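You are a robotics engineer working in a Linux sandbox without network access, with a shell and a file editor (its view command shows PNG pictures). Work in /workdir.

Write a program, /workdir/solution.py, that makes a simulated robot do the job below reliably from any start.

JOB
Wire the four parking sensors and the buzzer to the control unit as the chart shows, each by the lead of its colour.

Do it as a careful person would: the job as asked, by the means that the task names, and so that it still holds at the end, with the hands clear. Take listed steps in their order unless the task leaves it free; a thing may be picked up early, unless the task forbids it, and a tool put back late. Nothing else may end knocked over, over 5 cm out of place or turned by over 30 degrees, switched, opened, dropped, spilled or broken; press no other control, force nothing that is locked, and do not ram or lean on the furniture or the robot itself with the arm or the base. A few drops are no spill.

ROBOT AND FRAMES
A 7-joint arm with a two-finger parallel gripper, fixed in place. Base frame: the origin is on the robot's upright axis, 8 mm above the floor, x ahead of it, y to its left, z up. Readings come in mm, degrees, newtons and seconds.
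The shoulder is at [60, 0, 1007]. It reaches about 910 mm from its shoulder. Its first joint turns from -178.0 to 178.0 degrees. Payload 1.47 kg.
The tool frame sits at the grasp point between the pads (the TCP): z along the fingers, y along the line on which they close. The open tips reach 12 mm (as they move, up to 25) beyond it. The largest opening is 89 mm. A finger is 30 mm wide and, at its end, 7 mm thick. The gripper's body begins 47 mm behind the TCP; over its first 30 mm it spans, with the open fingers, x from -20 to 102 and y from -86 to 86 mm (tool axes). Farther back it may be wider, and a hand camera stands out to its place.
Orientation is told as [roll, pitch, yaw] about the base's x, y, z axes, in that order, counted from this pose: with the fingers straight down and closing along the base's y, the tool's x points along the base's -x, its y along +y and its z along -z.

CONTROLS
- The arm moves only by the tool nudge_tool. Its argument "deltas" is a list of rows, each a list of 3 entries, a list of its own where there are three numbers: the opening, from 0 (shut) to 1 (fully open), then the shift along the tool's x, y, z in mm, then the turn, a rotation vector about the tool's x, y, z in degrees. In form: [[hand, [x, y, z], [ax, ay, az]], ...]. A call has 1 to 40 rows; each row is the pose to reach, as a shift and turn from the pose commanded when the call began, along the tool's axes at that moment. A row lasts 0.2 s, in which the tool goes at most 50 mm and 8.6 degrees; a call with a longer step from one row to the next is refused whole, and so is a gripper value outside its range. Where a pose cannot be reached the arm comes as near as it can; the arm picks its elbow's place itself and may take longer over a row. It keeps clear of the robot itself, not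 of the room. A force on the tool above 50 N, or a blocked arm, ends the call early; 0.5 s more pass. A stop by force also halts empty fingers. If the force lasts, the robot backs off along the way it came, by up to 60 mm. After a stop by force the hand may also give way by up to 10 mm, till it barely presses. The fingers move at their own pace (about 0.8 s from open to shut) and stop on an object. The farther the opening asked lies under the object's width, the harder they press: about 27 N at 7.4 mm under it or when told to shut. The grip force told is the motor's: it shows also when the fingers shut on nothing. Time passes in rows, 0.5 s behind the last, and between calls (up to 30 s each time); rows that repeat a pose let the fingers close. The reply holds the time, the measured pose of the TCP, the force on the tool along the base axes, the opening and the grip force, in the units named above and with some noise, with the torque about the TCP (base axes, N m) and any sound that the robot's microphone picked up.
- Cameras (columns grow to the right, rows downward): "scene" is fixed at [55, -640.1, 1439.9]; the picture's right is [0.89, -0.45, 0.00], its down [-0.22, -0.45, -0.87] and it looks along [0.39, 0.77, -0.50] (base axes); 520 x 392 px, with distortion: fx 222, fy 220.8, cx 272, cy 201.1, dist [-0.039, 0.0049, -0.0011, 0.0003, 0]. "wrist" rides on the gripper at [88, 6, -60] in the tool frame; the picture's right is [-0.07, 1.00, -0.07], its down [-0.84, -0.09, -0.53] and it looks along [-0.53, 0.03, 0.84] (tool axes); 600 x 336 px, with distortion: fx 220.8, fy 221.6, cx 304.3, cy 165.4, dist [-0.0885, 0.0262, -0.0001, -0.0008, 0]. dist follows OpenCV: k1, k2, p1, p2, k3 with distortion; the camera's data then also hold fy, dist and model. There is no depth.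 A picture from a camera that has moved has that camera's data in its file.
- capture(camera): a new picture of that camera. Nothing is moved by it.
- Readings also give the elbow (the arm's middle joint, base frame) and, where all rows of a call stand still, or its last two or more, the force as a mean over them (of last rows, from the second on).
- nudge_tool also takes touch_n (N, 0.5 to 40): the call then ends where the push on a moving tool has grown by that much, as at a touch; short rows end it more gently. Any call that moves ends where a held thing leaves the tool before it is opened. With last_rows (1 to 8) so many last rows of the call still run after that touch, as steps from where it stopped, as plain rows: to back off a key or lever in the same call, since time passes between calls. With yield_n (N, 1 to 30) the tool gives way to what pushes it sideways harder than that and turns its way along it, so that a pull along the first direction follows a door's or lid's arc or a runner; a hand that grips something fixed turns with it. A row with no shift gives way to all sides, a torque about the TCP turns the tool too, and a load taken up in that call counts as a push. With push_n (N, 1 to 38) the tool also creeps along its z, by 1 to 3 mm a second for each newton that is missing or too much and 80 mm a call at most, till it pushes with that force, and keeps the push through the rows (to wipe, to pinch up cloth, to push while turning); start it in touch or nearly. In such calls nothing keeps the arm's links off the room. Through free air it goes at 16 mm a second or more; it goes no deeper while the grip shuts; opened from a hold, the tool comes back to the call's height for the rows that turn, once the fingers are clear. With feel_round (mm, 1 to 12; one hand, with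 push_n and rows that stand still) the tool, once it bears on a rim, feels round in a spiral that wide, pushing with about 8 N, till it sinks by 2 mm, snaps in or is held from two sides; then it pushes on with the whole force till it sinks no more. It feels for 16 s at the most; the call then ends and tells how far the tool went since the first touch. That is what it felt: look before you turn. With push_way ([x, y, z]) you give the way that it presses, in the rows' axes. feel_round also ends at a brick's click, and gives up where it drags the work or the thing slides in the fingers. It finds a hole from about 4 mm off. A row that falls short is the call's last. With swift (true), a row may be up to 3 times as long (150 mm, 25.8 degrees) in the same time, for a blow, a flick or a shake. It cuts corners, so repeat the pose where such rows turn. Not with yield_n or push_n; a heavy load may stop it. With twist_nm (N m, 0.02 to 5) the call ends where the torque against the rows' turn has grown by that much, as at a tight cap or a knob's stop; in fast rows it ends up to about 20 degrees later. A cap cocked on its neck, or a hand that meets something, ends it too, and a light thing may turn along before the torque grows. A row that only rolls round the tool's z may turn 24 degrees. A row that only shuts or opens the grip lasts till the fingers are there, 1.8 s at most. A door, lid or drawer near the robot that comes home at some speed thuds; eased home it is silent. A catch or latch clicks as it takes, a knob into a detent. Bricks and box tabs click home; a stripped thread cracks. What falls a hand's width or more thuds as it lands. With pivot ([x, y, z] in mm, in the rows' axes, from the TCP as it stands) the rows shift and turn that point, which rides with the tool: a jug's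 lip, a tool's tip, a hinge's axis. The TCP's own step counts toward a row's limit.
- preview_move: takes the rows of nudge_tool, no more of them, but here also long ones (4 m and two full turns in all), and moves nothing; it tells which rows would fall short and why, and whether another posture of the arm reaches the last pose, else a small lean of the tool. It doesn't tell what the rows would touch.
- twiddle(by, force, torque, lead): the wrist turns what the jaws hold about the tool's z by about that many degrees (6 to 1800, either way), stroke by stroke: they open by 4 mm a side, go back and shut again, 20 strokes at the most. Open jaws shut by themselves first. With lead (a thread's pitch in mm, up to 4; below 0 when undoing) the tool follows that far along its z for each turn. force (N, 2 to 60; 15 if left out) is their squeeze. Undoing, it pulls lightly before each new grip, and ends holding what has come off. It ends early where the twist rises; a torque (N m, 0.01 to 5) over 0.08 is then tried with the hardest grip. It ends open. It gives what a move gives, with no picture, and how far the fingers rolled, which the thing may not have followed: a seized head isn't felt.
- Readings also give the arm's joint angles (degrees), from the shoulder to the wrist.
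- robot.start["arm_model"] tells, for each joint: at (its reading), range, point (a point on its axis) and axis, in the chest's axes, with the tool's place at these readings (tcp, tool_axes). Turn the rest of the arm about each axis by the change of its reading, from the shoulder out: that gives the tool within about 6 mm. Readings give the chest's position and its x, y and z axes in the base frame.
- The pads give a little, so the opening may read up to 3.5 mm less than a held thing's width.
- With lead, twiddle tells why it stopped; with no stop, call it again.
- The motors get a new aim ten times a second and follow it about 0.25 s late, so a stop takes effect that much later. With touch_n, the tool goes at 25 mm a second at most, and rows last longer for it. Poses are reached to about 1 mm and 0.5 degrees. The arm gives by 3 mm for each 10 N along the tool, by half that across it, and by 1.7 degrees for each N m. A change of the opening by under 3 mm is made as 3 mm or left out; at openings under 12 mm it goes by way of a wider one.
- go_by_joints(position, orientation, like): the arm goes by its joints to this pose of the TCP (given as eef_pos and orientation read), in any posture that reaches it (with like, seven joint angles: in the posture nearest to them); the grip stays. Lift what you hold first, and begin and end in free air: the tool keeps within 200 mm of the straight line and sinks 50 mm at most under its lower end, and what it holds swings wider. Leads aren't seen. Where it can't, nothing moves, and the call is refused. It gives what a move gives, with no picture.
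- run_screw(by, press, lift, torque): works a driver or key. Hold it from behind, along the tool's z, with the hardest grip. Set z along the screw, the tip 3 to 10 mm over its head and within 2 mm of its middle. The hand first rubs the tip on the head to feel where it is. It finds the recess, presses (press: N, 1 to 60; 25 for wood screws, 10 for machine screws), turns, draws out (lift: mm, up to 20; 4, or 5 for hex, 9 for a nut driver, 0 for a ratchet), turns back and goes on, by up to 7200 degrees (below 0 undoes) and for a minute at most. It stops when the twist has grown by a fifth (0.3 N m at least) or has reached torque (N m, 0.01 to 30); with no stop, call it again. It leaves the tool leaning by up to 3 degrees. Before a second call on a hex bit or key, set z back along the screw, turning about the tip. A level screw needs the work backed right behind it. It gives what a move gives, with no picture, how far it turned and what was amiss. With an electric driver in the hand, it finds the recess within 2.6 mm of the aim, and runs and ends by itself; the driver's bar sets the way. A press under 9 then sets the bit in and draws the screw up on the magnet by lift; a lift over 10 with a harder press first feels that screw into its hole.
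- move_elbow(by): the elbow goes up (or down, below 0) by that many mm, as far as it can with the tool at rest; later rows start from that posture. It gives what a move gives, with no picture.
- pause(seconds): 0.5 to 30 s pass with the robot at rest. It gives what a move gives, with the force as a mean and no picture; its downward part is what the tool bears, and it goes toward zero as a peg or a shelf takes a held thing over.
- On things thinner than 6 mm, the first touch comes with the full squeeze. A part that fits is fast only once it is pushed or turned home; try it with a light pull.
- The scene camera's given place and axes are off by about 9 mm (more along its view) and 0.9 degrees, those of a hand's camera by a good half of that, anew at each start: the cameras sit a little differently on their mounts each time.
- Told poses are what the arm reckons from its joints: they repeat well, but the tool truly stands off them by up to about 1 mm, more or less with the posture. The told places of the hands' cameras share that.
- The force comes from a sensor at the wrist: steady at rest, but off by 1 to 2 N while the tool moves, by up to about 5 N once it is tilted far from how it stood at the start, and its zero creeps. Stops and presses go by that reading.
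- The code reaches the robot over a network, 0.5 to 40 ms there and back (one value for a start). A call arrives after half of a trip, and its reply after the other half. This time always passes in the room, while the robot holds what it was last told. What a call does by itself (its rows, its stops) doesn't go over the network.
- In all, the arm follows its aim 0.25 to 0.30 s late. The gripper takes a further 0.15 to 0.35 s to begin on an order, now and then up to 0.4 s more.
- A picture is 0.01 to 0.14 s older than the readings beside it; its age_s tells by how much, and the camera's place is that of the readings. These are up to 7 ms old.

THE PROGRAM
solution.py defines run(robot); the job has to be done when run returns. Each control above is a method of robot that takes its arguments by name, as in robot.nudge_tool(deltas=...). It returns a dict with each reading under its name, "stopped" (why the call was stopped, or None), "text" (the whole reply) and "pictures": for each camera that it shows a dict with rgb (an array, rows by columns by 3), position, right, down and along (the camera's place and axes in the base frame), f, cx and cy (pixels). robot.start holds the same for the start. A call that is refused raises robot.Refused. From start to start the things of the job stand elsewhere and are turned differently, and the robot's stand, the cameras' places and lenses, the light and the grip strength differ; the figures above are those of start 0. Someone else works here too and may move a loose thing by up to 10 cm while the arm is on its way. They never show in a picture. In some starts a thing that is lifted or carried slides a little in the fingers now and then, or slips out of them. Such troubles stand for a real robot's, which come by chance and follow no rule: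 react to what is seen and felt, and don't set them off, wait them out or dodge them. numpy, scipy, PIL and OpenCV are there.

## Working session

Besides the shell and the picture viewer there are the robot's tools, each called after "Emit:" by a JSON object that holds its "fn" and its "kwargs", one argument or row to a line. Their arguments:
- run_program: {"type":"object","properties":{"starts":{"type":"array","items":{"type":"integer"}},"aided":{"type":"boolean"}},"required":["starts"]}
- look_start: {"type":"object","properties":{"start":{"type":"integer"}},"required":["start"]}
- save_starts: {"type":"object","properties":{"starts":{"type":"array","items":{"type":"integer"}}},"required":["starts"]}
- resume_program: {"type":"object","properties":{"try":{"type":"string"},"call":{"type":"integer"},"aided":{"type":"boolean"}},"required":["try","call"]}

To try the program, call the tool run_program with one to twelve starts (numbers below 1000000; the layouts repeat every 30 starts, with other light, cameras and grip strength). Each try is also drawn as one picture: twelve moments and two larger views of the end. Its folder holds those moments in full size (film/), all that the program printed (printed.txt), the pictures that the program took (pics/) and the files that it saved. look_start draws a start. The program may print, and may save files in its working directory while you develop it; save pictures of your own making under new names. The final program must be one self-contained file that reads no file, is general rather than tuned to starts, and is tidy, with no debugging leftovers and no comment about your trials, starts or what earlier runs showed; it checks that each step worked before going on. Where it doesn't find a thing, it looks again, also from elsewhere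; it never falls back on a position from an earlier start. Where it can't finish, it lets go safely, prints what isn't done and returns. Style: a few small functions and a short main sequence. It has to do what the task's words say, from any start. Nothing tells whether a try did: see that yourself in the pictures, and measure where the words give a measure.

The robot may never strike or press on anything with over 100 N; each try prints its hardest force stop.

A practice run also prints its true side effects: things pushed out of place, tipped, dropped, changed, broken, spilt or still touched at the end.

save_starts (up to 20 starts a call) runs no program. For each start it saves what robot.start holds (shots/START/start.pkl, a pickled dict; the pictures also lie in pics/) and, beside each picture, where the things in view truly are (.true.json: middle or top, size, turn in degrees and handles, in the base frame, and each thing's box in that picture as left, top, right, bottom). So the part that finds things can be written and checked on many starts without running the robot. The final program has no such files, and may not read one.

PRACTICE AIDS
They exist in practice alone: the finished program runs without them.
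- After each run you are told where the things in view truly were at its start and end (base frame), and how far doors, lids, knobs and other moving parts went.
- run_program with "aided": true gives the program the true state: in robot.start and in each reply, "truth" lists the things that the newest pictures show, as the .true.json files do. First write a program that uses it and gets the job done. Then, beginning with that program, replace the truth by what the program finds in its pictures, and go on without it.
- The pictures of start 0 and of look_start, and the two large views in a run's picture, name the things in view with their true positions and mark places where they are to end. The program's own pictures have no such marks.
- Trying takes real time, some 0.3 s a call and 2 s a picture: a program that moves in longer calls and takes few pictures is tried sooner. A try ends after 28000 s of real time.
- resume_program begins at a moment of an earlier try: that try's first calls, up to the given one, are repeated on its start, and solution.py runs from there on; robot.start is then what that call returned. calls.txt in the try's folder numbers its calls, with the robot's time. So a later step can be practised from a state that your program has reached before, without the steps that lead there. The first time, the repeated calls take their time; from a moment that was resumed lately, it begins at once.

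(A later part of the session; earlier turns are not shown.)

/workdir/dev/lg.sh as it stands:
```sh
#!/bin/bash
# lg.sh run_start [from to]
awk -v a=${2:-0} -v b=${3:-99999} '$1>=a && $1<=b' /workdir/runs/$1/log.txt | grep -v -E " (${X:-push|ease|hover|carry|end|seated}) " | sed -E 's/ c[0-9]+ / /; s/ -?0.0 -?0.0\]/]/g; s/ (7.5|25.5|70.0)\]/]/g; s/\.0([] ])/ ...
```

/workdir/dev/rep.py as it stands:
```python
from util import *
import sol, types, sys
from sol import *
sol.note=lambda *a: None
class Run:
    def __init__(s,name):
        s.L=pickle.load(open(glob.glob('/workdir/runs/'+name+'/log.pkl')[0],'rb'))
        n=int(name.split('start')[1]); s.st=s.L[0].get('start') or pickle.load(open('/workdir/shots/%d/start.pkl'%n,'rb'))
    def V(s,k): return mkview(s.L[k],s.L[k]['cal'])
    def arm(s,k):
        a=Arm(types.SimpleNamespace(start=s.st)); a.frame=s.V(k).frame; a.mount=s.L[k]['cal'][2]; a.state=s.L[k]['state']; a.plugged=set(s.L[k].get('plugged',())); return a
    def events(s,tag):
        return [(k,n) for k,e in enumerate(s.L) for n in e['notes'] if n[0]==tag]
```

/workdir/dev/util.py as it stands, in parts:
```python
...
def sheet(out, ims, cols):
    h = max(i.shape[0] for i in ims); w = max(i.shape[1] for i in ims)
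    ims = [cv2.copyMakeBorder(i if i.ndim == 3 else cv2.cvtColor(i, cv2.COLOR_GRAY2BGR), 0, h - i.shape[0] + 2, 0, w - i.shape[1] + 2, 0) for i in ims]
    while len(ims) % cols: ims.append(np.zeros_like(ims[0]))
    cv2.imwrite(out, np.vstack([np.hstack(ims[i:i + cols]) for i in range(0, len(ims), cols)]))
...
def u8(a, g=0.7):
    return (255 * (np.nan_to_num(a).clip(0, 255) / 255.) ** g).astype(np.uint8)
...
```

View /workdir/v/a.png

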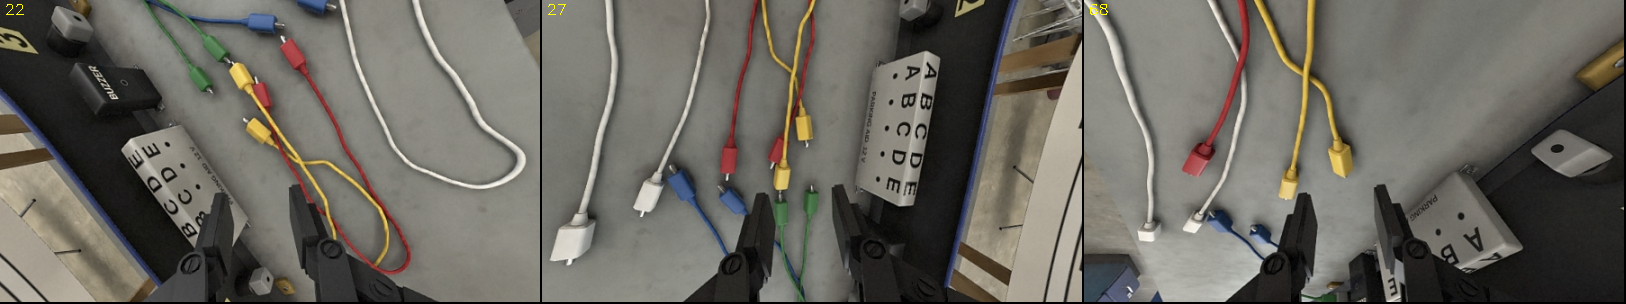

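```bash
cd /workdir; m(){ grep -B$3 "^c$2 " runs/018_start$1/moves.txt | cut -c1-100; }; m 12 279 1; m 8 251 1; m 5 104 1; for c in $(grep 'came down' runs/018_start3/log.txt | awk '{print $3}' | tr -d c); do m 3 $c 1; done; X='hover|carry|seated|ease|hold|end' dev/lg.sh 018_start8 230 275 | head -24; cd dev; python3 - <<'E'
from rep import *
R=Run('018_start8'); ims=[]
for k,n in R.events('CONNECT'):
    if k in (14,13,15) or 92<=k<=109 or k==131:
        v=R.V(k-3); im=u8(v.picture['rgb'][...,::-1].astype(float),.8)[:260].copy(); cv2.putText(im,'%d %s %s'%(k,n[1],n[2]),(4,14),0,.5,(0,255,255)); ims.append(im)
sheet('/workdir/v/a.png',ims,3)
E
```

```text
c278 nudge 2 452 <[-49.6 119.0 43.6] [-9.9 -0.0 0.0]> [0.2 0.4 -0.2] 12.8 [ -13   33    1  103   -1 
c279 nudge 5 454 <[-48.0 118.9 30.6] [-10.4 0.0 0.1]> [0.4 0.1 0.3] 12.8 [ -13   35    1  103   -1  
c250 nudge 2 366 <[-65.9 108.4 43.4] [-90.2 -0.1 0.1]> [0.5 0.3 0.0] 12.8 [ 36  46   1  80  -1  54 -
c251 nudge 5 368 <[-65.3 109.1 29.1] [-89.7 0.3 -0.2]> [-0.6 -0.4 1.3] 12.8 [ 36  48   2  79  -2  53
c103 nudge 2 169 <[-41.1 -85.0 51.7] [-59.8 18.4 14.2]> [-0.2 0.2 0.2] 21.3 [ 38  26  -3 117 -38  30
c104 nudge 5 170 <[-39.3 -84.3 39.4] [-59.8 18.1 13.8]> [-0.5 -0.3 0.9] 21.3 [ 37  28  -3 116 -39  2
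c107 nudge 3 182 <[-127.9 53.9 43.6] [-30.0 -0.0 0.0]> [0.2 -0.4 0.1] 12.8 [  -2   27    1  115   -1
c108 nudge 5 183 <[-126.9 53.9 32.3] [-30.0 -0.0 0.0]> [-0.5 -0.6 1.8] 12.8 [  -2   28    2  115   -
c133 nudge 2 222 <[-112.5 -80.2 43.7] [120.2 -0.3 0.1]> [0.2 -0.4 0.1] 12.8 [-13  30  -2 111   1  40
c134 nudge 5 223 <[-112.2 -79.8 41.6] [120.2 -0.3 0.1]> [0.0 -0.2 0.4] 12.8 [-13  30  -2 110   1  39
 233 #30 inhand <3.5 -0 -28 0 -10 0> 1 -0.7 -1.6 0
 237 #30 push -0.1 0.1 0.1 -1.91 150 72 False
 238 #30 push -2.6 -0.2 0.7 0.54 150 72 False
 239 #30 push 0.1 -0.2 0 5.55 150 73 False
 240 #30 push -0.1 -0.3 -0.2 9.58 150 73 False
 241 #30 push -0.1 0.1 0 12.14 149 73 False
 242 #30 push -4.7 -2.5 0.9 13.18 150 73 False
 243 #30 push -10 -4 2.9 13.26 150 73 False
 244 #30 push -14 -5.2 3.1 13.46 150 74 False
 245 #30 MISS
 248 #30 push -0.1 -0.1 0.3 -1.10 150 75 False
 249 #30 push -0.1 -0.1 0.1 2.66 150 75 False
 250 #30 push -0.2 -0 0.1 5.66 149 76 False
 251 #30 push -0.3 -0 -0.1 8.85 150 76 False
 252 #30 push 0 -0.3 -0.2 12.74 150 75 False
 253 #30 push -4.1 -1.2 1.1 13.11 150 75 False
 254 #30 push -9.5 -3.3 1.8 12.97 150 75 False
 255 #30 push -14 -4.5 3.2 13.06 150 75 False
 256 #30 MISS
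 260 #30 push -0.2 -0.4 -0.1 -1.30 150 69 False
 261 #30 push -0.3 0.1 -0.3 1.75 150 False
 262 #30 push -0.6 -0.5 -0.2 5.29 150 False
 263 #30 push -0.3 -0.3 -0.3 8.50 151 69 False
 264 #30 push -0.3 -0.3 -0.2 12.11 150 69 False
```

View /workdir/v/a.png

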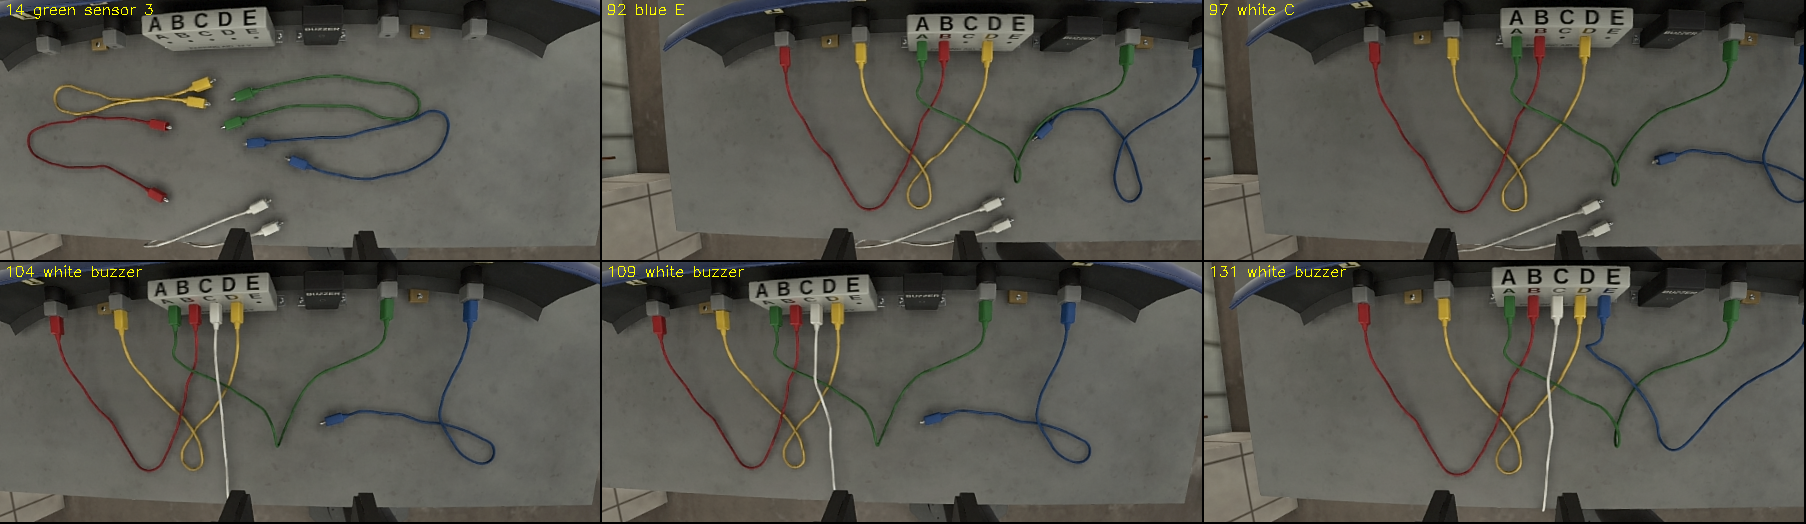

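```bash
cd /workdir; cat build.sh; wc -l parts/*.py; cat parts/00_head.py parts/10_view.py parts/20_arm.py
```

```text
#!/bin/bash
cd /workdir
cat parts/*.py > dev/sol.py
cat dev/sol.py "$@" > solution.py
python3 -m py_compile solution.py
  102 parts/00_head.py
   87 parts/10_view.py
  195 parts/20_arm.py
   49 parts/30_bumper.py
   86 parts/35_holes.py
   36 parts/40_chart.py
   73 parts/50_plugs.py
  160 parts/60_plan.py
  121 parts/70_act.py
   36 parts/80_main.py
  945 total
"""Wire the four parking sensors and the buzzer to the control unit as the chart shows.

Lengths are in mm, angles in degrees, forces in N. Once the bumper is found, all places are in
its frame: the origin lies on the table under socket C, x points into the sockets, z up.
"""
import itertools
from functools import cache, cached_property
from typing import NamedTuple

import cv2
import numpy as np
from scipy import ndimage
from scipy.optimize import least_squares, linear_sum_assignment
from scipy.spatial.transform import Rotation

# The bumper: nominal places of its sockets along the row. They are measured before use.
SOCKET_Y = {"sensor 1": 275, "sensor 2": 155, "A": 64, "B": 32, "C": 0, "D": -32, "E": -64,
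            "buzzer": -155, "sensor 3": -245, "sensor 4": -365}
SOCKET_Z = 45.0
BENCH_HEIGHT = 740.0

# The coloured leads: hue, and the saturation at their edges. The fifth lead is white.
TINTS = {"red": (-1, 0.46), "yellow": (46, 0.50), "green": (123, 0.26), "blue": (-137, 0.39)}

# A plug, from the middle of its body: half its length and width, and the tip of its pin.
BODY, HALF_PLUG, PIN = 14.0, 7.5, 23.0

# The hand, in tool axes.
TIP = 25.0
FULL_OPENING, RESTING, PINCH = 89.0, 40.0, 13.0
CARRY_HEIGHT = 70.0

# Heights over the grasp point, and how far the hand stands out beyond the pads there.
HAND_PROFILE = (-TIP, -6, 18, 26, 30, 34, 38, 41, 56), (8, 12, 19, 26, 33, 40, 47, 52, 52)

# The arm's links.
UPPER_ARM, UPPER_ARM_SLANT = 297.7, np.radians(10.16)
FOREARM, FOREARM_SLANT = 351.2, np.radians(12.75)
WRIST_OFFSET, HAND_LENGTH = 76.0, 246.7

X, Y, Z = np.eye(3)
FINGERS_DOWN = np.diag([-1.0, 1.0, -1.0])


class Trouble(Exception):
    """A step did not work."""


# ---------------------------------------------------------------- geometry

def turn(order, angles):
    return Rotation.from_euler(order, angles, degrees=True).as_matrix()


def wrap(angle):
    return (angle + 180.0) % 360.0 - 180.0


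def heading(vector):
    return np.degrees(np.arctan2(vector[..., 1], vector[..., 0]))


def grid(xs, ys, zs):
    """All points with these coordinates; a coordinate given as one number adds no dimension."""
    points = np.stack(np.meshgrid(xs, ys, zs, indexing="ij"), -1).astype(float)
    return points.reshape([len(c) for c in (xs, ys, zs) if np.ndim(c)] + [3])


def cloud(xs, ys, zs):
    return grid(xs, ys, zs).reshape(-1, 3)


def cheapest(options):
    """The (cost, choice) of least cost."""
    return min(options, key=lambda option: option[0], default=(np.inf, None))


class Pose(NamedTuple):
    """A place and a facing direction (yaw), raised by tilt and then rolled about the level facing."""
    p: np.ndarray
    yaw: float
    tilt: float = 0.0
    roll: float = 0.0

    @property
    def axes(self):
        return turn("yxz", [-self.tilt, self.roll, self.yaw])

    def at(self, local):
        return self.p + np.asarray(local, float) @ self.axes.T

    def local(self, points):
        return (points - self.p) @ self.axes

    def moved(self, shift):
        return self._replace(p=self.p + shift)

    def placing(self, local, point):
        """The same orientation, moved so that the local point lies at the given point."""
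        return self.moved(point - self.at(local))


class Hold(NamedTuple):
    """A way to take a lead: the hand's pose, its opening before and after, and the plug's pose in the hand."""
    hand: Pose
    opening: float
    width: float
    grip: Pose


BASE = Pose(np.zeros(3), 0.0)
TABLE = grid(range(-340, 10), range(-450, 380), 0)
EASEL = Pose(np.array([180.0, -68.0, 331.0]), 0.0, -18.0)


# ---------------------------------------------------------------- pictures

def tint_masks(rgb):
    """For each lead colour, how much each pixel has it (0 to 1). The background of rgb is about 1."""
    hue = heading(rgb @ np.array([[1, 0], [-0.5, 0.866], [-0.5, -0.866]]))
    saturation = np.ptp(rgb, axis=-1) / np.maximum(rgb.max(axis=-1), 0.5)
    return {colour: (0.75 * saturation / edge - 0.25).clip(0, 1) * ((28 - abs(wrap(hue - own))) / 10).clip(0, 1)
            for colour, (own, edge) in TINTS.items()}


class View:
    """A picture of the hand camera, placed in a frame and corrected for the error of its mount."""

    def __init__(self, picture, frame, mount, screens=()):
        self.picture = picture
        self.screens = screens
        axes = frame.axes.T @ np.array([picture[k] for k in ("right", "down", "along")], float).T
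        self.p = frame.local(np.array(picture["position"], float)) + axes @ mount[:3]
        self.axes = axes @ turn("xyz", mount[3:])

    @cached_property
    def grey(self):
        return self.picture["rgb"].mean(axis=2, dtype=np.float32)

    @cached_property
    def masks(self):
        """For each lead, and for any of them, how surely a pixel shows it."""
        rgb = cv2.GaussianBlur(self.picture["rgb"].astype(np.float32), (0, 0), 0.6)
        table = self.colours(cloud(range(-320, -10, 10), range(-450, 451, 10), 0))
        table = np.median(table[table.sum(axis=1) > 0.5 * np.nanpercentile(table.sum(axis=1), 80)], axis=0)
        masks = tint_masks(rgb / table)
        sheen = (cv2.medianBlur(self.grey.astype(np.uint8), 71) / table.mean()).clip(0.85, 1.45)
        masks["white"] = (2 * (rgb / table).min(axis=2) / sheen - 2.3).clip(0, 1)
        masks["any"] = sum(masks.values()).clip(0, 1)
        return masks

    @cached_property
    def hidden(self):
        """Not a number where a screen (the corners of a known thing) is in the way, zero elsewhere."""
        image = np.zeros_like(self.grey)
        for corners in self.screens:
            cv2.fillConvexPoly(image, cv2.convexHull(self.project(corners, cull=False).astype(np.int32)), np.nan)
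        return image

    def project(self, points, cull=True):
        """Columns and rows of the points. Culled points that are not in view lie far outside."""
        q = (points - self.p) @ self.axes
        depth = np.maximum(q[..., 2], 1.0)
        x, y = q[..., 0] / depth, q[..., 1] / depth
        k1, k2, p1, p2, k3 = self.picture["dist"]
        r2 = np.minimum(x * x + y * y, 3.5)
        gain = 1 + r2 * (k1 + r2 * (k2 + r2 * k3))
        u = x * gain + 2 * p1 * x * y + p2 * (r2 + 2 * x * x)
        v = y * gain + 2 * p2 * x * y + p1 * (r2 + 2 * y * y)
        pixels = np.stack([u * self.picture["f"] + self.picture["cx"],
                           v * self.picture["fy"] + self.picture["cy"]], -1)
        return np.where((cull & ((q[..., 2] < 1) | (r2 == 3.5)))[..., None], -1000.0, pixels)

    def sample(self, image, points):
        """What a one-channel image of this view holds at the points; not a number outside it."""
        pixels = self.project(points)
        return ndimage.map_coordinates(image, [pixels[..., 1], pixels[..., 0]], order=1, cval=np.nan)

    def colours(self, points):
        rgb = self.picture["rgb"].astype(np.float32)
        return np.stack([self.sample(rgb[..., channel], points) for channel in range(3)], -1)


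def presence(views, colour, points):
    """How surely the points have that colour in all views that see them. Most of the views must."""
    seen = np.array([view.sample(view.masks[colour] + view.hidden, points) for view in views])
    return np.where(np.isfinite(seen).mean(axis=0) >= 0.5, np.fmin.reduce(seen), 0)


# ---------------------------------------------------------------- the arm

def over(value, limit):
    return np.maximum(value - limit, 0.0)


def corner(a, b, opposite):
    """The angle (radians) between the sides a and b of a triangle."""
    return np.arccos(np.clip((a * a + b * b - opposite ** 2) / (2 * a * b), -1, 1))


def between(start, goal, step):
    """Poses from start to goal, no farther apart than a row may go."""
    swing = wrap(np.subtract(goal[1:], start[1:]))
    count = int(max(np.linalg.norm(goal.p - start.p) / step, np.abs(swing).sum() / 7.5)) + 1
    return [Pose(start.p + (goal.p - start.p) * part, *(start[1:] + swing * part))
            for part in np.arange(1, count + 1) / count]


class Arm:
    """The robot. A hand pose faces away from the hand camera, with the fingers along its -z."""

    def __init__(self, robot):
        self.robot = robot
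        self.state = robot.start
        self.frame = BASE
        self.mount = np.zeros(6)
        self.opening = FULL_OPENING
        self.plugged = set()
        self.tried = []
        self.dice = np.random.default_rng(0)
        self.camera = self.pose.local(np.array(robot.start["pictures"]["wrist"]["position"]))

    def in_frame(self, p, axes):
        pitch, roll, yaw = Rotation.from_matrix(self.frame.axes.T @ axes).as_euler("yxz", degrees=True)
        return Pose(self.frame.local(p), yaw, -pitch, roll)

    @property
    def pose(self):
        return self.in_frame(np.array(self.state["eef_pos"]), turn("xyz", self.state["orientation"]))

    @property
    def force(self):
        return np.array(self.state.get("mean force", self.state["wrist_force"])) @ self.frame.axes

    @property
    def shoulder(self):
        start = self.robot.start
        return self.frame.local(np.add(start["chest position"], start["arm_model"]["point"][0]))

    def posture(self, pose):
        """The joint angles for this pose with the elbow upright, and the wrist's distance from the shoulder."""
        axes = pose.axes
        up = axes[:, 2]
        side = flange = pose.p + HAND_LENGTH * up - self.shoulder
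        for _ in range(6):
            wrist = flange - WRIST_OFFSET * side / np.linalg.norm(side)
            stretch = np.linalg.norm(wrist)
            rise = np.arcsin(wrist[2] / stretch)
            dip = corner(FOREARM, stretch, UPPER_ARM) + FOREARM_SLANT - rise
            ahead = wrist[:2] / np.linalg.norm(wrist[:2])
            forearm = np.r_[ahead * np.cos(dip), -np.sin(dip)]
            side = forearm - (forearm @ up) * up
        lean = np.pi / 2 - rise - corner(UPPER_ARM, stretch, FOREARM) - UPPER_ARM_SLANT
        level, hinge = np.array([-ahead[1], ahead[0], 0]), np.cross(up, forearm)
        twist = np.arctan2(np.cross(level, hinge) @ forearm, level @ hinge)
        middle = np.degrees([lean, 0, dip + np.pi / 2 - lean, twist, np.arccos(-forearm @ up)])
        return np.r_[wrap(heading(wrist) + self.frame.yaw), middle, heading(-side @ axes)], stretch

    def pose_at(self, joints):
        model = self.robot.start["arm_model"]
        p, axes = np.array(model["tcp"], float), np.array(model["tool_axes"], float).T @ FINGERS_DOWN
        for k in reversed(range(7)):
            axis = np.array(model["axis"][k]) / np.linalg.norm(model["axis"][k])
            swing = Rotation.from_rotvec(axis * (joints[k] - model["at"][k]), degrees=True).as_matrix()
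            p, axes = model["point"][k] + swing @ (p - model["point"][k]), swing @ axes
        return self.in_frame(p + self.robot.start["chest position"], axes)

    def strain(self, pose):
        """Zero for an easy pose; about 10 at a joint's end or where the wrist is straight."""
        joints, stretch = self.posture(pose)
        twist, bend, spin = np.abs(joints[4:])
        return sum(np.square([over(stretch, 590) / 16, over(280, stretch) / 20, over(twist, 70) / 15,
                              over(24, bend) / 6, over(spin, 152) / 7]))

    def intrusion(self, pose, opening, floor=0.0):
        """How far the hand at this pose reaches into the room kept for table, bumper, chart and seated plugs."""
        heights, sides = np.add(HAND_PROFILE, [[0], [opening / 2]])
        x, y, z = pose.at(np.vstack([
            *(cloud([-15, 15], [-side, side], height) for height, side in zip(heights, sides)),
            cloud([-25, 25], [-60, 60], 85), cloud([-108, -75], [-18, 18], [44, 80]), cloud(60, [-25, 25], [82, 130]),
            cloud([-45, 45], [-45, 45], [130, 200, 280])])).T
        limit = np.interp(z, [136, 140, 450], [16, 40, 110]) - 0.4 * over(abs(y + 45), 350)
        sockets = z < np.where(abs(y + 48) < 165, 84, 62)
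        depths = [over(x, np.where(sockets, np.minimum(limit, -2), limit)).max(), over(floor, z).max()]
        for name in self.plugged:
            x, y, z = pose.local(socket_place(name) + cloud([-28, -14], [-HALF_PLUG, HALF_PLUG], HALF_PLUG)).T
            depths.append(np.min([18 - abs(x), np.interp(z, heights, sides) - abs(y), z + TIP], axis=0).max())
        return max(depths)

    def follow(self, poses, **limits):
        """Go through the poses; False if a force stopped the arm."""
        for first in range(0, len(poses), 40):
            here, part = self.pose, poses[first:first + 40]
            tool = here.axes @ FINGERS_DOWN
            rows = [[self.opening / FULL_OPENING, ((pose.p - here.p) @ tool).tolist(),
                     Rotation.from_matrix(tool.T @ pose.axes @ FINGERS_DOWN).as_rotvec(degrees=True).tolist()]
                    for pose in part]
            self.state = self.robot.nudge_tool(deltas=rows, **limits)
            if self.state["stopped"]:
                return False
            if np.linalg.norm(self.pose.p - part[-1].p) > 25 or np.abs(self.pose.axes - part[-1].axes).max() > 0.07:
                raise Trouble("the arm falls short of a pose")
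        return True

    def move(self, *goals, step=36.0, **limits):
        """Go in straight lines through the goals; False if a force stopped the arm."""
        poses = [pose for a, b in itertools.pairwise([self.pose, *goals]) for pose in between(a, b, step)]
        return self.follow(poses + poses[-1:], **limits)

    def reach(self, *goals, **limits):
        if not self.move(*goals, **limits):
            raise Trouble(self.state["stopped"])

    def shift(self, way, **limits):
        return self.move(self.pose.moved(way), **limits)

    def settle(self, goal):
        for _ in range(3):
            if np.linalg.norm(self.pose.p - goal.p) > 0.6:
                self.reach(goal, touch_n=6)

    def grip(self, opening):
        """Drive the fingers to this opening; gives the opening they came to."""
        self.opening = opening
        self.follow([self.pose] * 2)
        return self.state["opening"]

    def joint_way(self, goal):
        return [self.pose_at(joints) for joints in np.linspace(self.state["joint angles"], self.posture(goal)[0], 25)]

    def swing(self, goal):
        """Go to a pose by the joints."""
        orientation = Rotation.from_matrix(self.frame.axes @ goal.axes).as_euler("xyz", degrees=True)
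        try:
            self.state = self.robot.go_by_joints(position=self.frame.at(goal.p).tolist(), orientation=orientation.tolist(),
                                                 like=self.posture(goal)[0].clip(-172, 172).tolist())
        except self.robot.Refused as refusal:
            note("REFUSED", refusal)
            self.move(*self.joint_way(goal))
        if self.state["stopped"]:
            raise Trouble(self.state["stopped"])

    def travel(self, goal):
        """Take the empty hand to a pose: up, across by the joints where that way is clear, and down."""
        for height in range(110, 500, 50):
            start, end = (pose.moved(over(height, pose.p[2]) * Z - over(pose.p[0], 20 - height / 2) * X)
                          for pose in (self.pose, goal))
            if np.linalg.norm(start.p - self.pose.p) > 5:
                self.reach(start)
            if all(self.intrusion(pose, self.opening, floor=55) == 0 for pose in self.joint_way(end)):
                break
        self.swing(end)
        if np.linalg.norm(end.p - goal.p) > 1:
            self.reach(goal)

    def look(self):
        self.robot.pause(seconds=0.5)
        picture = self.robot.capture(camera="wrist")["pictures"]["wrist"]
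        plugs = [socket_place(name) + cloud([-38, 2], [-11, 11], [-11, 11]) for name in self.plugged]
        return View(picture, self.frame, self.mount, plugs + finger_corners(self.pose, self.state["opening"]))

    def look_at(self, target, eye, yaws=range(0, 360, 15), slants=(14, 22, 30)):
        """Take a picture of the target with the camera at eye, in the easiest pose for it."""
        way = np.subtract(target, eye) / np.linalg.norm(np.subtract(target, eye))
        options = []
        for yaw, slant in itertools.product(yaws, slants):
            ahead, left, up = way @ turn("z", yaw)
            pose = Pose(np.zeros(3), yaw, np.degrees(np.arcsin(ahead)) - slant, np.degrees(np.arctan2(left, -up)))
            pose = pose.placing(self.camera, eye)
            spin = abs(self.posture(pose)[0][6] - self.state["joint angles"][6])
            options.append((self.strain(pose) + self.intrusion(pose, self.opening, floor=70) + spin / 150
                            + abs(slant - 22) / 16 + np.hypot(pose.roll, pose.tilt) / 40, pose))
        self.travel(cheapest(options)[1])
        return self.look()


def finger_corners(pose, opening):
    """For each finger, points that enclose it."""
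    side = opening / 2
    corners = np.vstack([cloud([-17, 17], [side - 2, side + 11], -TIP - 2),
                         cloud([-19, 19], [side - 2, side + 50], 47)])
    return [pose.at(corners * [1, sign, 1]) for sign in (-1, 1)]
```

```bash
cd /workdir; cat parts/30_bumper.py parts/35_holes.py parts/40_chart.py
```

```text
# ---------------------------------------------------------------- the bumper and its sockets

def bumper_pattern():
    """Points on the bumper's light parts (unit, sensors, labels) and on the black round them."""
    sensors = np.array([y for name, y in SOCKET_Y.items() if name.startswith("sensor")])
    beside = np.add.outer(sensors, [-38, 38]).ravel()
    light = np.vstack([cloud(0, range(-70, 71, 28), [30, 52]), cloud([4, 10], sensors, 54),
                       cloud(45, sensors, [83, 89]), cloud(-25, range(-380, 300, 130), 0)])
    dark = np.vstack([cloud(0, SOCKET_Y["buzzer"], [20, 45]), cloud(45, beside, [20, 86]),
                      cloud(45, range(-360, 300, 90), 116)])
    return np.vstack([light, dark]), np.r_[np.ones(len(light)), np.zeros(len(dark))]


def correlation(values, pattern):
    """Correlation of each row of values with the pattern; it shrinks as more values are missing."""
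    seen = ~np.isnan(values)
    count = np.maximum(seen.sum(-1, keepdims=True), 1)
    values = np.nan_to_num(values)
    a = (values - values.sum(-1, keepdims=True) / count) * seen
    b = (pattern - (pattern * seen).sum(-1, keepdims=True) / count) * seen
    spread = ((a * a).sum(-1) + 0.02 * len(pattern)) * pattern.var() * len(pattern)
    return (a * b).sum(-1) / np.sqrt(spread)


def match_bumper(view, shoulder):
    """How well the bumper's pattern fits this view (placed in the base frame) at best, and where."""
    points, pattern = bumper_pattern()
    cell, half = 4, 1400
    span = np.arange(-half, half, cell)
    heights, layer = np.unique(points[:, 2], return_inverse=True)
    image = np.log(cv2.GaussianBlur(view.grey, (0, 0), 2) + 8)
    maps = np.stack([view.sample(image, grid(span, span, BENCH_HEIGHT + z)) for z in heights], -1)

    def best(centres, yaw):
        cells = np.rint((centres[:, None] + points @ turn("z", yaw).T + half) / cell).astype(int)
        scores = correlation(maps[cells[..., 0], cells[..., 1], layer], pattern)
        return scores.max(), Pose(centres[scores.argmax()], yaw)

    centres = cloud(span[::2], span[::2], BENCH_HEIGHT)[np.isfinite(maps[::2, ::2]).any(-1).ravel()]
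    centres = centres[np.abs(np.linalg.norm((centres - shoulder)[:, :2], axis=1) - 620) < 240]
    fits = []
    for yaw in np.arange(-180, 180, 2.0):
        near = centres[np.abs(wrap(heading(centres - shoulder) - yaw)) < 60]
        if len(near):
            around = best(near, yaw)[1].p + cloud(range(-6, 7, 2), range(-6, 7, 2), 0)
            fits += [best(around, yaw + more) for more in (-0.67, 0.0, 0.67)]
    return max(fits, key=lambda fit: fit[0], default=(0.0, None))



def hole_scores(view, centre, half_y, half_z, ringed=False):
    """Places on the upright plane round centre, and how much each looks like a socket's hole."""
    cell, margin = 0.5, 11
    places = centre + grid(0, *(np.arange(-half / cell - margin, half / cell + margin + 1) * cell
                                for half in (half_y, half_z)))
    radius = np.hypot(*np.mgrid[-margin:margin + 1, -margin:margin + 1]) * cell
    pattern = np.exp(-((radius - 3.2) / 1.1) ** 2) if ringed else np.tanh((radius - 2.6) / 1.2)
    face = view.sample(np.log(view.grey + 12), places)
    scores = cv2.matchTemplate(np.nan_to_num(face), pattern.astype(np.float32), cv2.TM_CCOEFF_NORMED)
    inner = np.s_[margin:-margin, margin:-margin]
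    return places[inner], scores * ndimage.minimum_filter(np.isfinite(face), 2 * margin + 1)[inner]


def find_hole(view, guess, within, ringed=False):
    """The best hole near the guess: its place on the guess's plane, and its score."""
    places, scores = hole_scores(view, guess, within + 2, within + 2, ringed)
    i, j = np.unravel_index(scores[4:-4, 4:-4].argmax(), np.subtract(scores.shape, 8))
    peak = np.s_[i:i + 9, j:j + 9]
    weights = over(scores[peak], scores[i + 4, j + 4] - 0.15)
    return np.average(places[peak].reshape(-1, 3), axis=0, weights=weights.ravel()), scores[i + 4, j + 4]


def find_unit(view):
    """Guesses at the holes A to E, from the best row of five holes near where they should be."""
    fits = []
    for x in range(-48, 49, 6):
        places, scores = hole_scores(view, np.array([x, 0, SOCKET_Z]), 130, 70)
        scores = ndimage.gaussian_filter(ndimage.maximum_filter(scores, (5, 11)), 2)
        row = np.array([scores[first:len(scores) - 256 + first] for first in range(0, 257, 64)])
        row = row.mean(axis=0) + row.min(axis=0)
        fits.append((row.max(), places[128:].reshape(-1, 3)[row.argmax()]))
    middle = max(fits, key=lambda fit: fit[0])[1]
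    return {name: middle + SOCKET_Y[name] * Y for name in "ABCDE"}


def socket_place(name):
    return np.array([0.0, SOCKET_Y[name], SOCKET_Z])


def calibrate(arm, sightings):
    """Fit the bumper's frame and the camera's mount to the holes seen; gives the mean error in pixels."""
    def placed(values):
        return Pose(arm.frame.p + values[:3], arm.frame.yaw + values[3]), values[4:]

    def errors(values):
        pixels = [View(picture, *placed(values)).project(place) - pixel for picture, place, pixel in sightings]
        return np.r_[np.ravel(pixels), values[4:] / [10, 10, 12, 1.2, 1.2, 1.2]]

    fit = least_squares(errors, np.r_[np.full(4, 0.5), arm.mount], loss="soft_l1", f_scale=0.8)
    arm.frame, arm.mount = placed(fit.x)
    return np.abs(fit.fun[:-6]).mean()


def spot_bumper(arm):
    """Look round for the bumper and take its rough frame."""
    arm.frame, best = BASE, (0.0, None)
    ahead, side = heading(arm.pose.p - arm.shoulder), np.sign(arm.state["joint angles"][6])
    for swing, enough in ((0, 0.75), (-50, 0.75), (50, 0.6), (-100, 0.6), (100, 0.6)):
        bearing = ahead + swing * np.sign(ahead)
        arm.swing(Pose(Pose(arm.shoulder, bearing).at([370, 0, 95]), bearing + 22 * side, 8))
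        best = max(best, match_bumper(arm.look(), arm.shoulder), key=lambda fit: fit[0])
        if best[0] > enough:
            break
    if best[0] < 0.5:
        raise Trouble("the bumper is not in sight")
    shoulder, arm.frame = arm.shoulder, best[1]
    front = arm.look_at([0, -45, SOCKET_Z], [-250, -45, 420], range(-30, 31, 10))
    arm.frame = match_bumper(View(front.picture, BASE, arm.mount), shoulder)[1]


def measure_bumper(arm):
    """Sight the sockets from several sides. That fixes the bumper's frame and the camera's mount."""
    sightings = []
    for y, eye, facing in ((0, [-175, 0, 200], 0), (0, [-140, 110, 170], -60), (0, [-150, -30, 220], 180),
                           (0, [-140, -110, 170], 60), (-285, [-160, -270, 170], 0), (195, [-160, 180, 170], 0)):
        view = arm.look_at([0, y, SOCKET_Z], eye, range(facing - 30, facing + 31, 10))
        near = {name: socket_place(name) for name in SOCKET_Y if abs(SOCKET_Y[name] - eye[1]) < 120}
        holes = {name: find_hole(view, guess, 6, name == "buzzer")
                 for name, guess in (near if y else find_unit(view)).items()}
        sightings += [(view.picture, socket_place(name), view.project(place))
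                      for name, (place, score) in holes.items() if score > 0.75]
        if len(sightings) < 5 or calibrate(arm, sightings) > 1.0:
            raise Trouble("the sockets can't be made out")


# ---------------------------------------------------------------- the chart

def glyph(sign, width, height):
    """A dark sign of this size with a light border."""
    ink = cv2.putText(np.zeros((140, 140), np.uint8), sign, (20, 115), cv2.FONT_HERSHEY_SIMPLEX, 4, 255, 11)
    if sign == "1":
        cv2.line(ink, (40, 115), (88, 115), 255, 11)
    left, top, wide, high = cv2.boundingRect(ink)
    ink = cv2.resize(ink[top:top + high, left:left + wide], (width, height), interpolation=cv2.INTER_AREA)
    return -cv2.GaussianBlur(np.pad(ink, 2).astype(np.float32), (0, 0), 1)


def read_signs(sheet, places, glyphs):
    """A different one of the named glyphs for each place on the sheet, and the worst match."""
    patches = [cv2.getRectSubPix(sheet, (max(g.shape[1] for g in glyphs.values()) + 6, 38), place)
               for place in places]
    scores = np.array([[cv2.matchTemplate(patch, pattern, cv2.TM_CCOEFF_NORMED).max()
                        for pattern in glyphs.values()] for patch in patches])
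    rows, picks = linear_sum_assignment(scores, maximize=True)
    return [list(glyphs)[pick] for pick in picks], scores[rows, picks].min()


def chart_rows(view):
    """The two sockets for each colour, or None if the chart can't be read. White gets the two left over."""
    sheet = view.colours(EASEL.at(grid(0, range(300, -220, -1), range(60, -230, -1)))).swapaxes(0, 1)
    sheet = np.nan_to_num(sheet / np.nanmedian(sheet[50:240, 100:440], axis=(0, 1)), nan=1.0)
    bars = [cv2.minMaxLoc(cv2.blur(mask, (180, 9))) for mask in tint_masks(sheet).values()]
    middles, grey = np.array([bar[3] for bar in bars], float), sheet.mean(axis=2)
    last_signs = {f"sensor {n}": glyph(n, 10, 14) for n in "1234"} | {"buzzer": glyph("R", 15, 17)}
    devices, first = read_signs(grey, middles + [-104, -7], last_signs)
    ports, second = read_signs(grey, middles + [118, -7], {port: glyph(port, 22, 26) for port in "ABCDE"})
    if min(first, second, *(bar[1] for bar in bars)) < 0.45:
        return None
    return dict(zip([*TINTS, "white"], [*map(set, zip(devices, ports)), set(SOCKET_Y) - {*devices, *ports}]))
```

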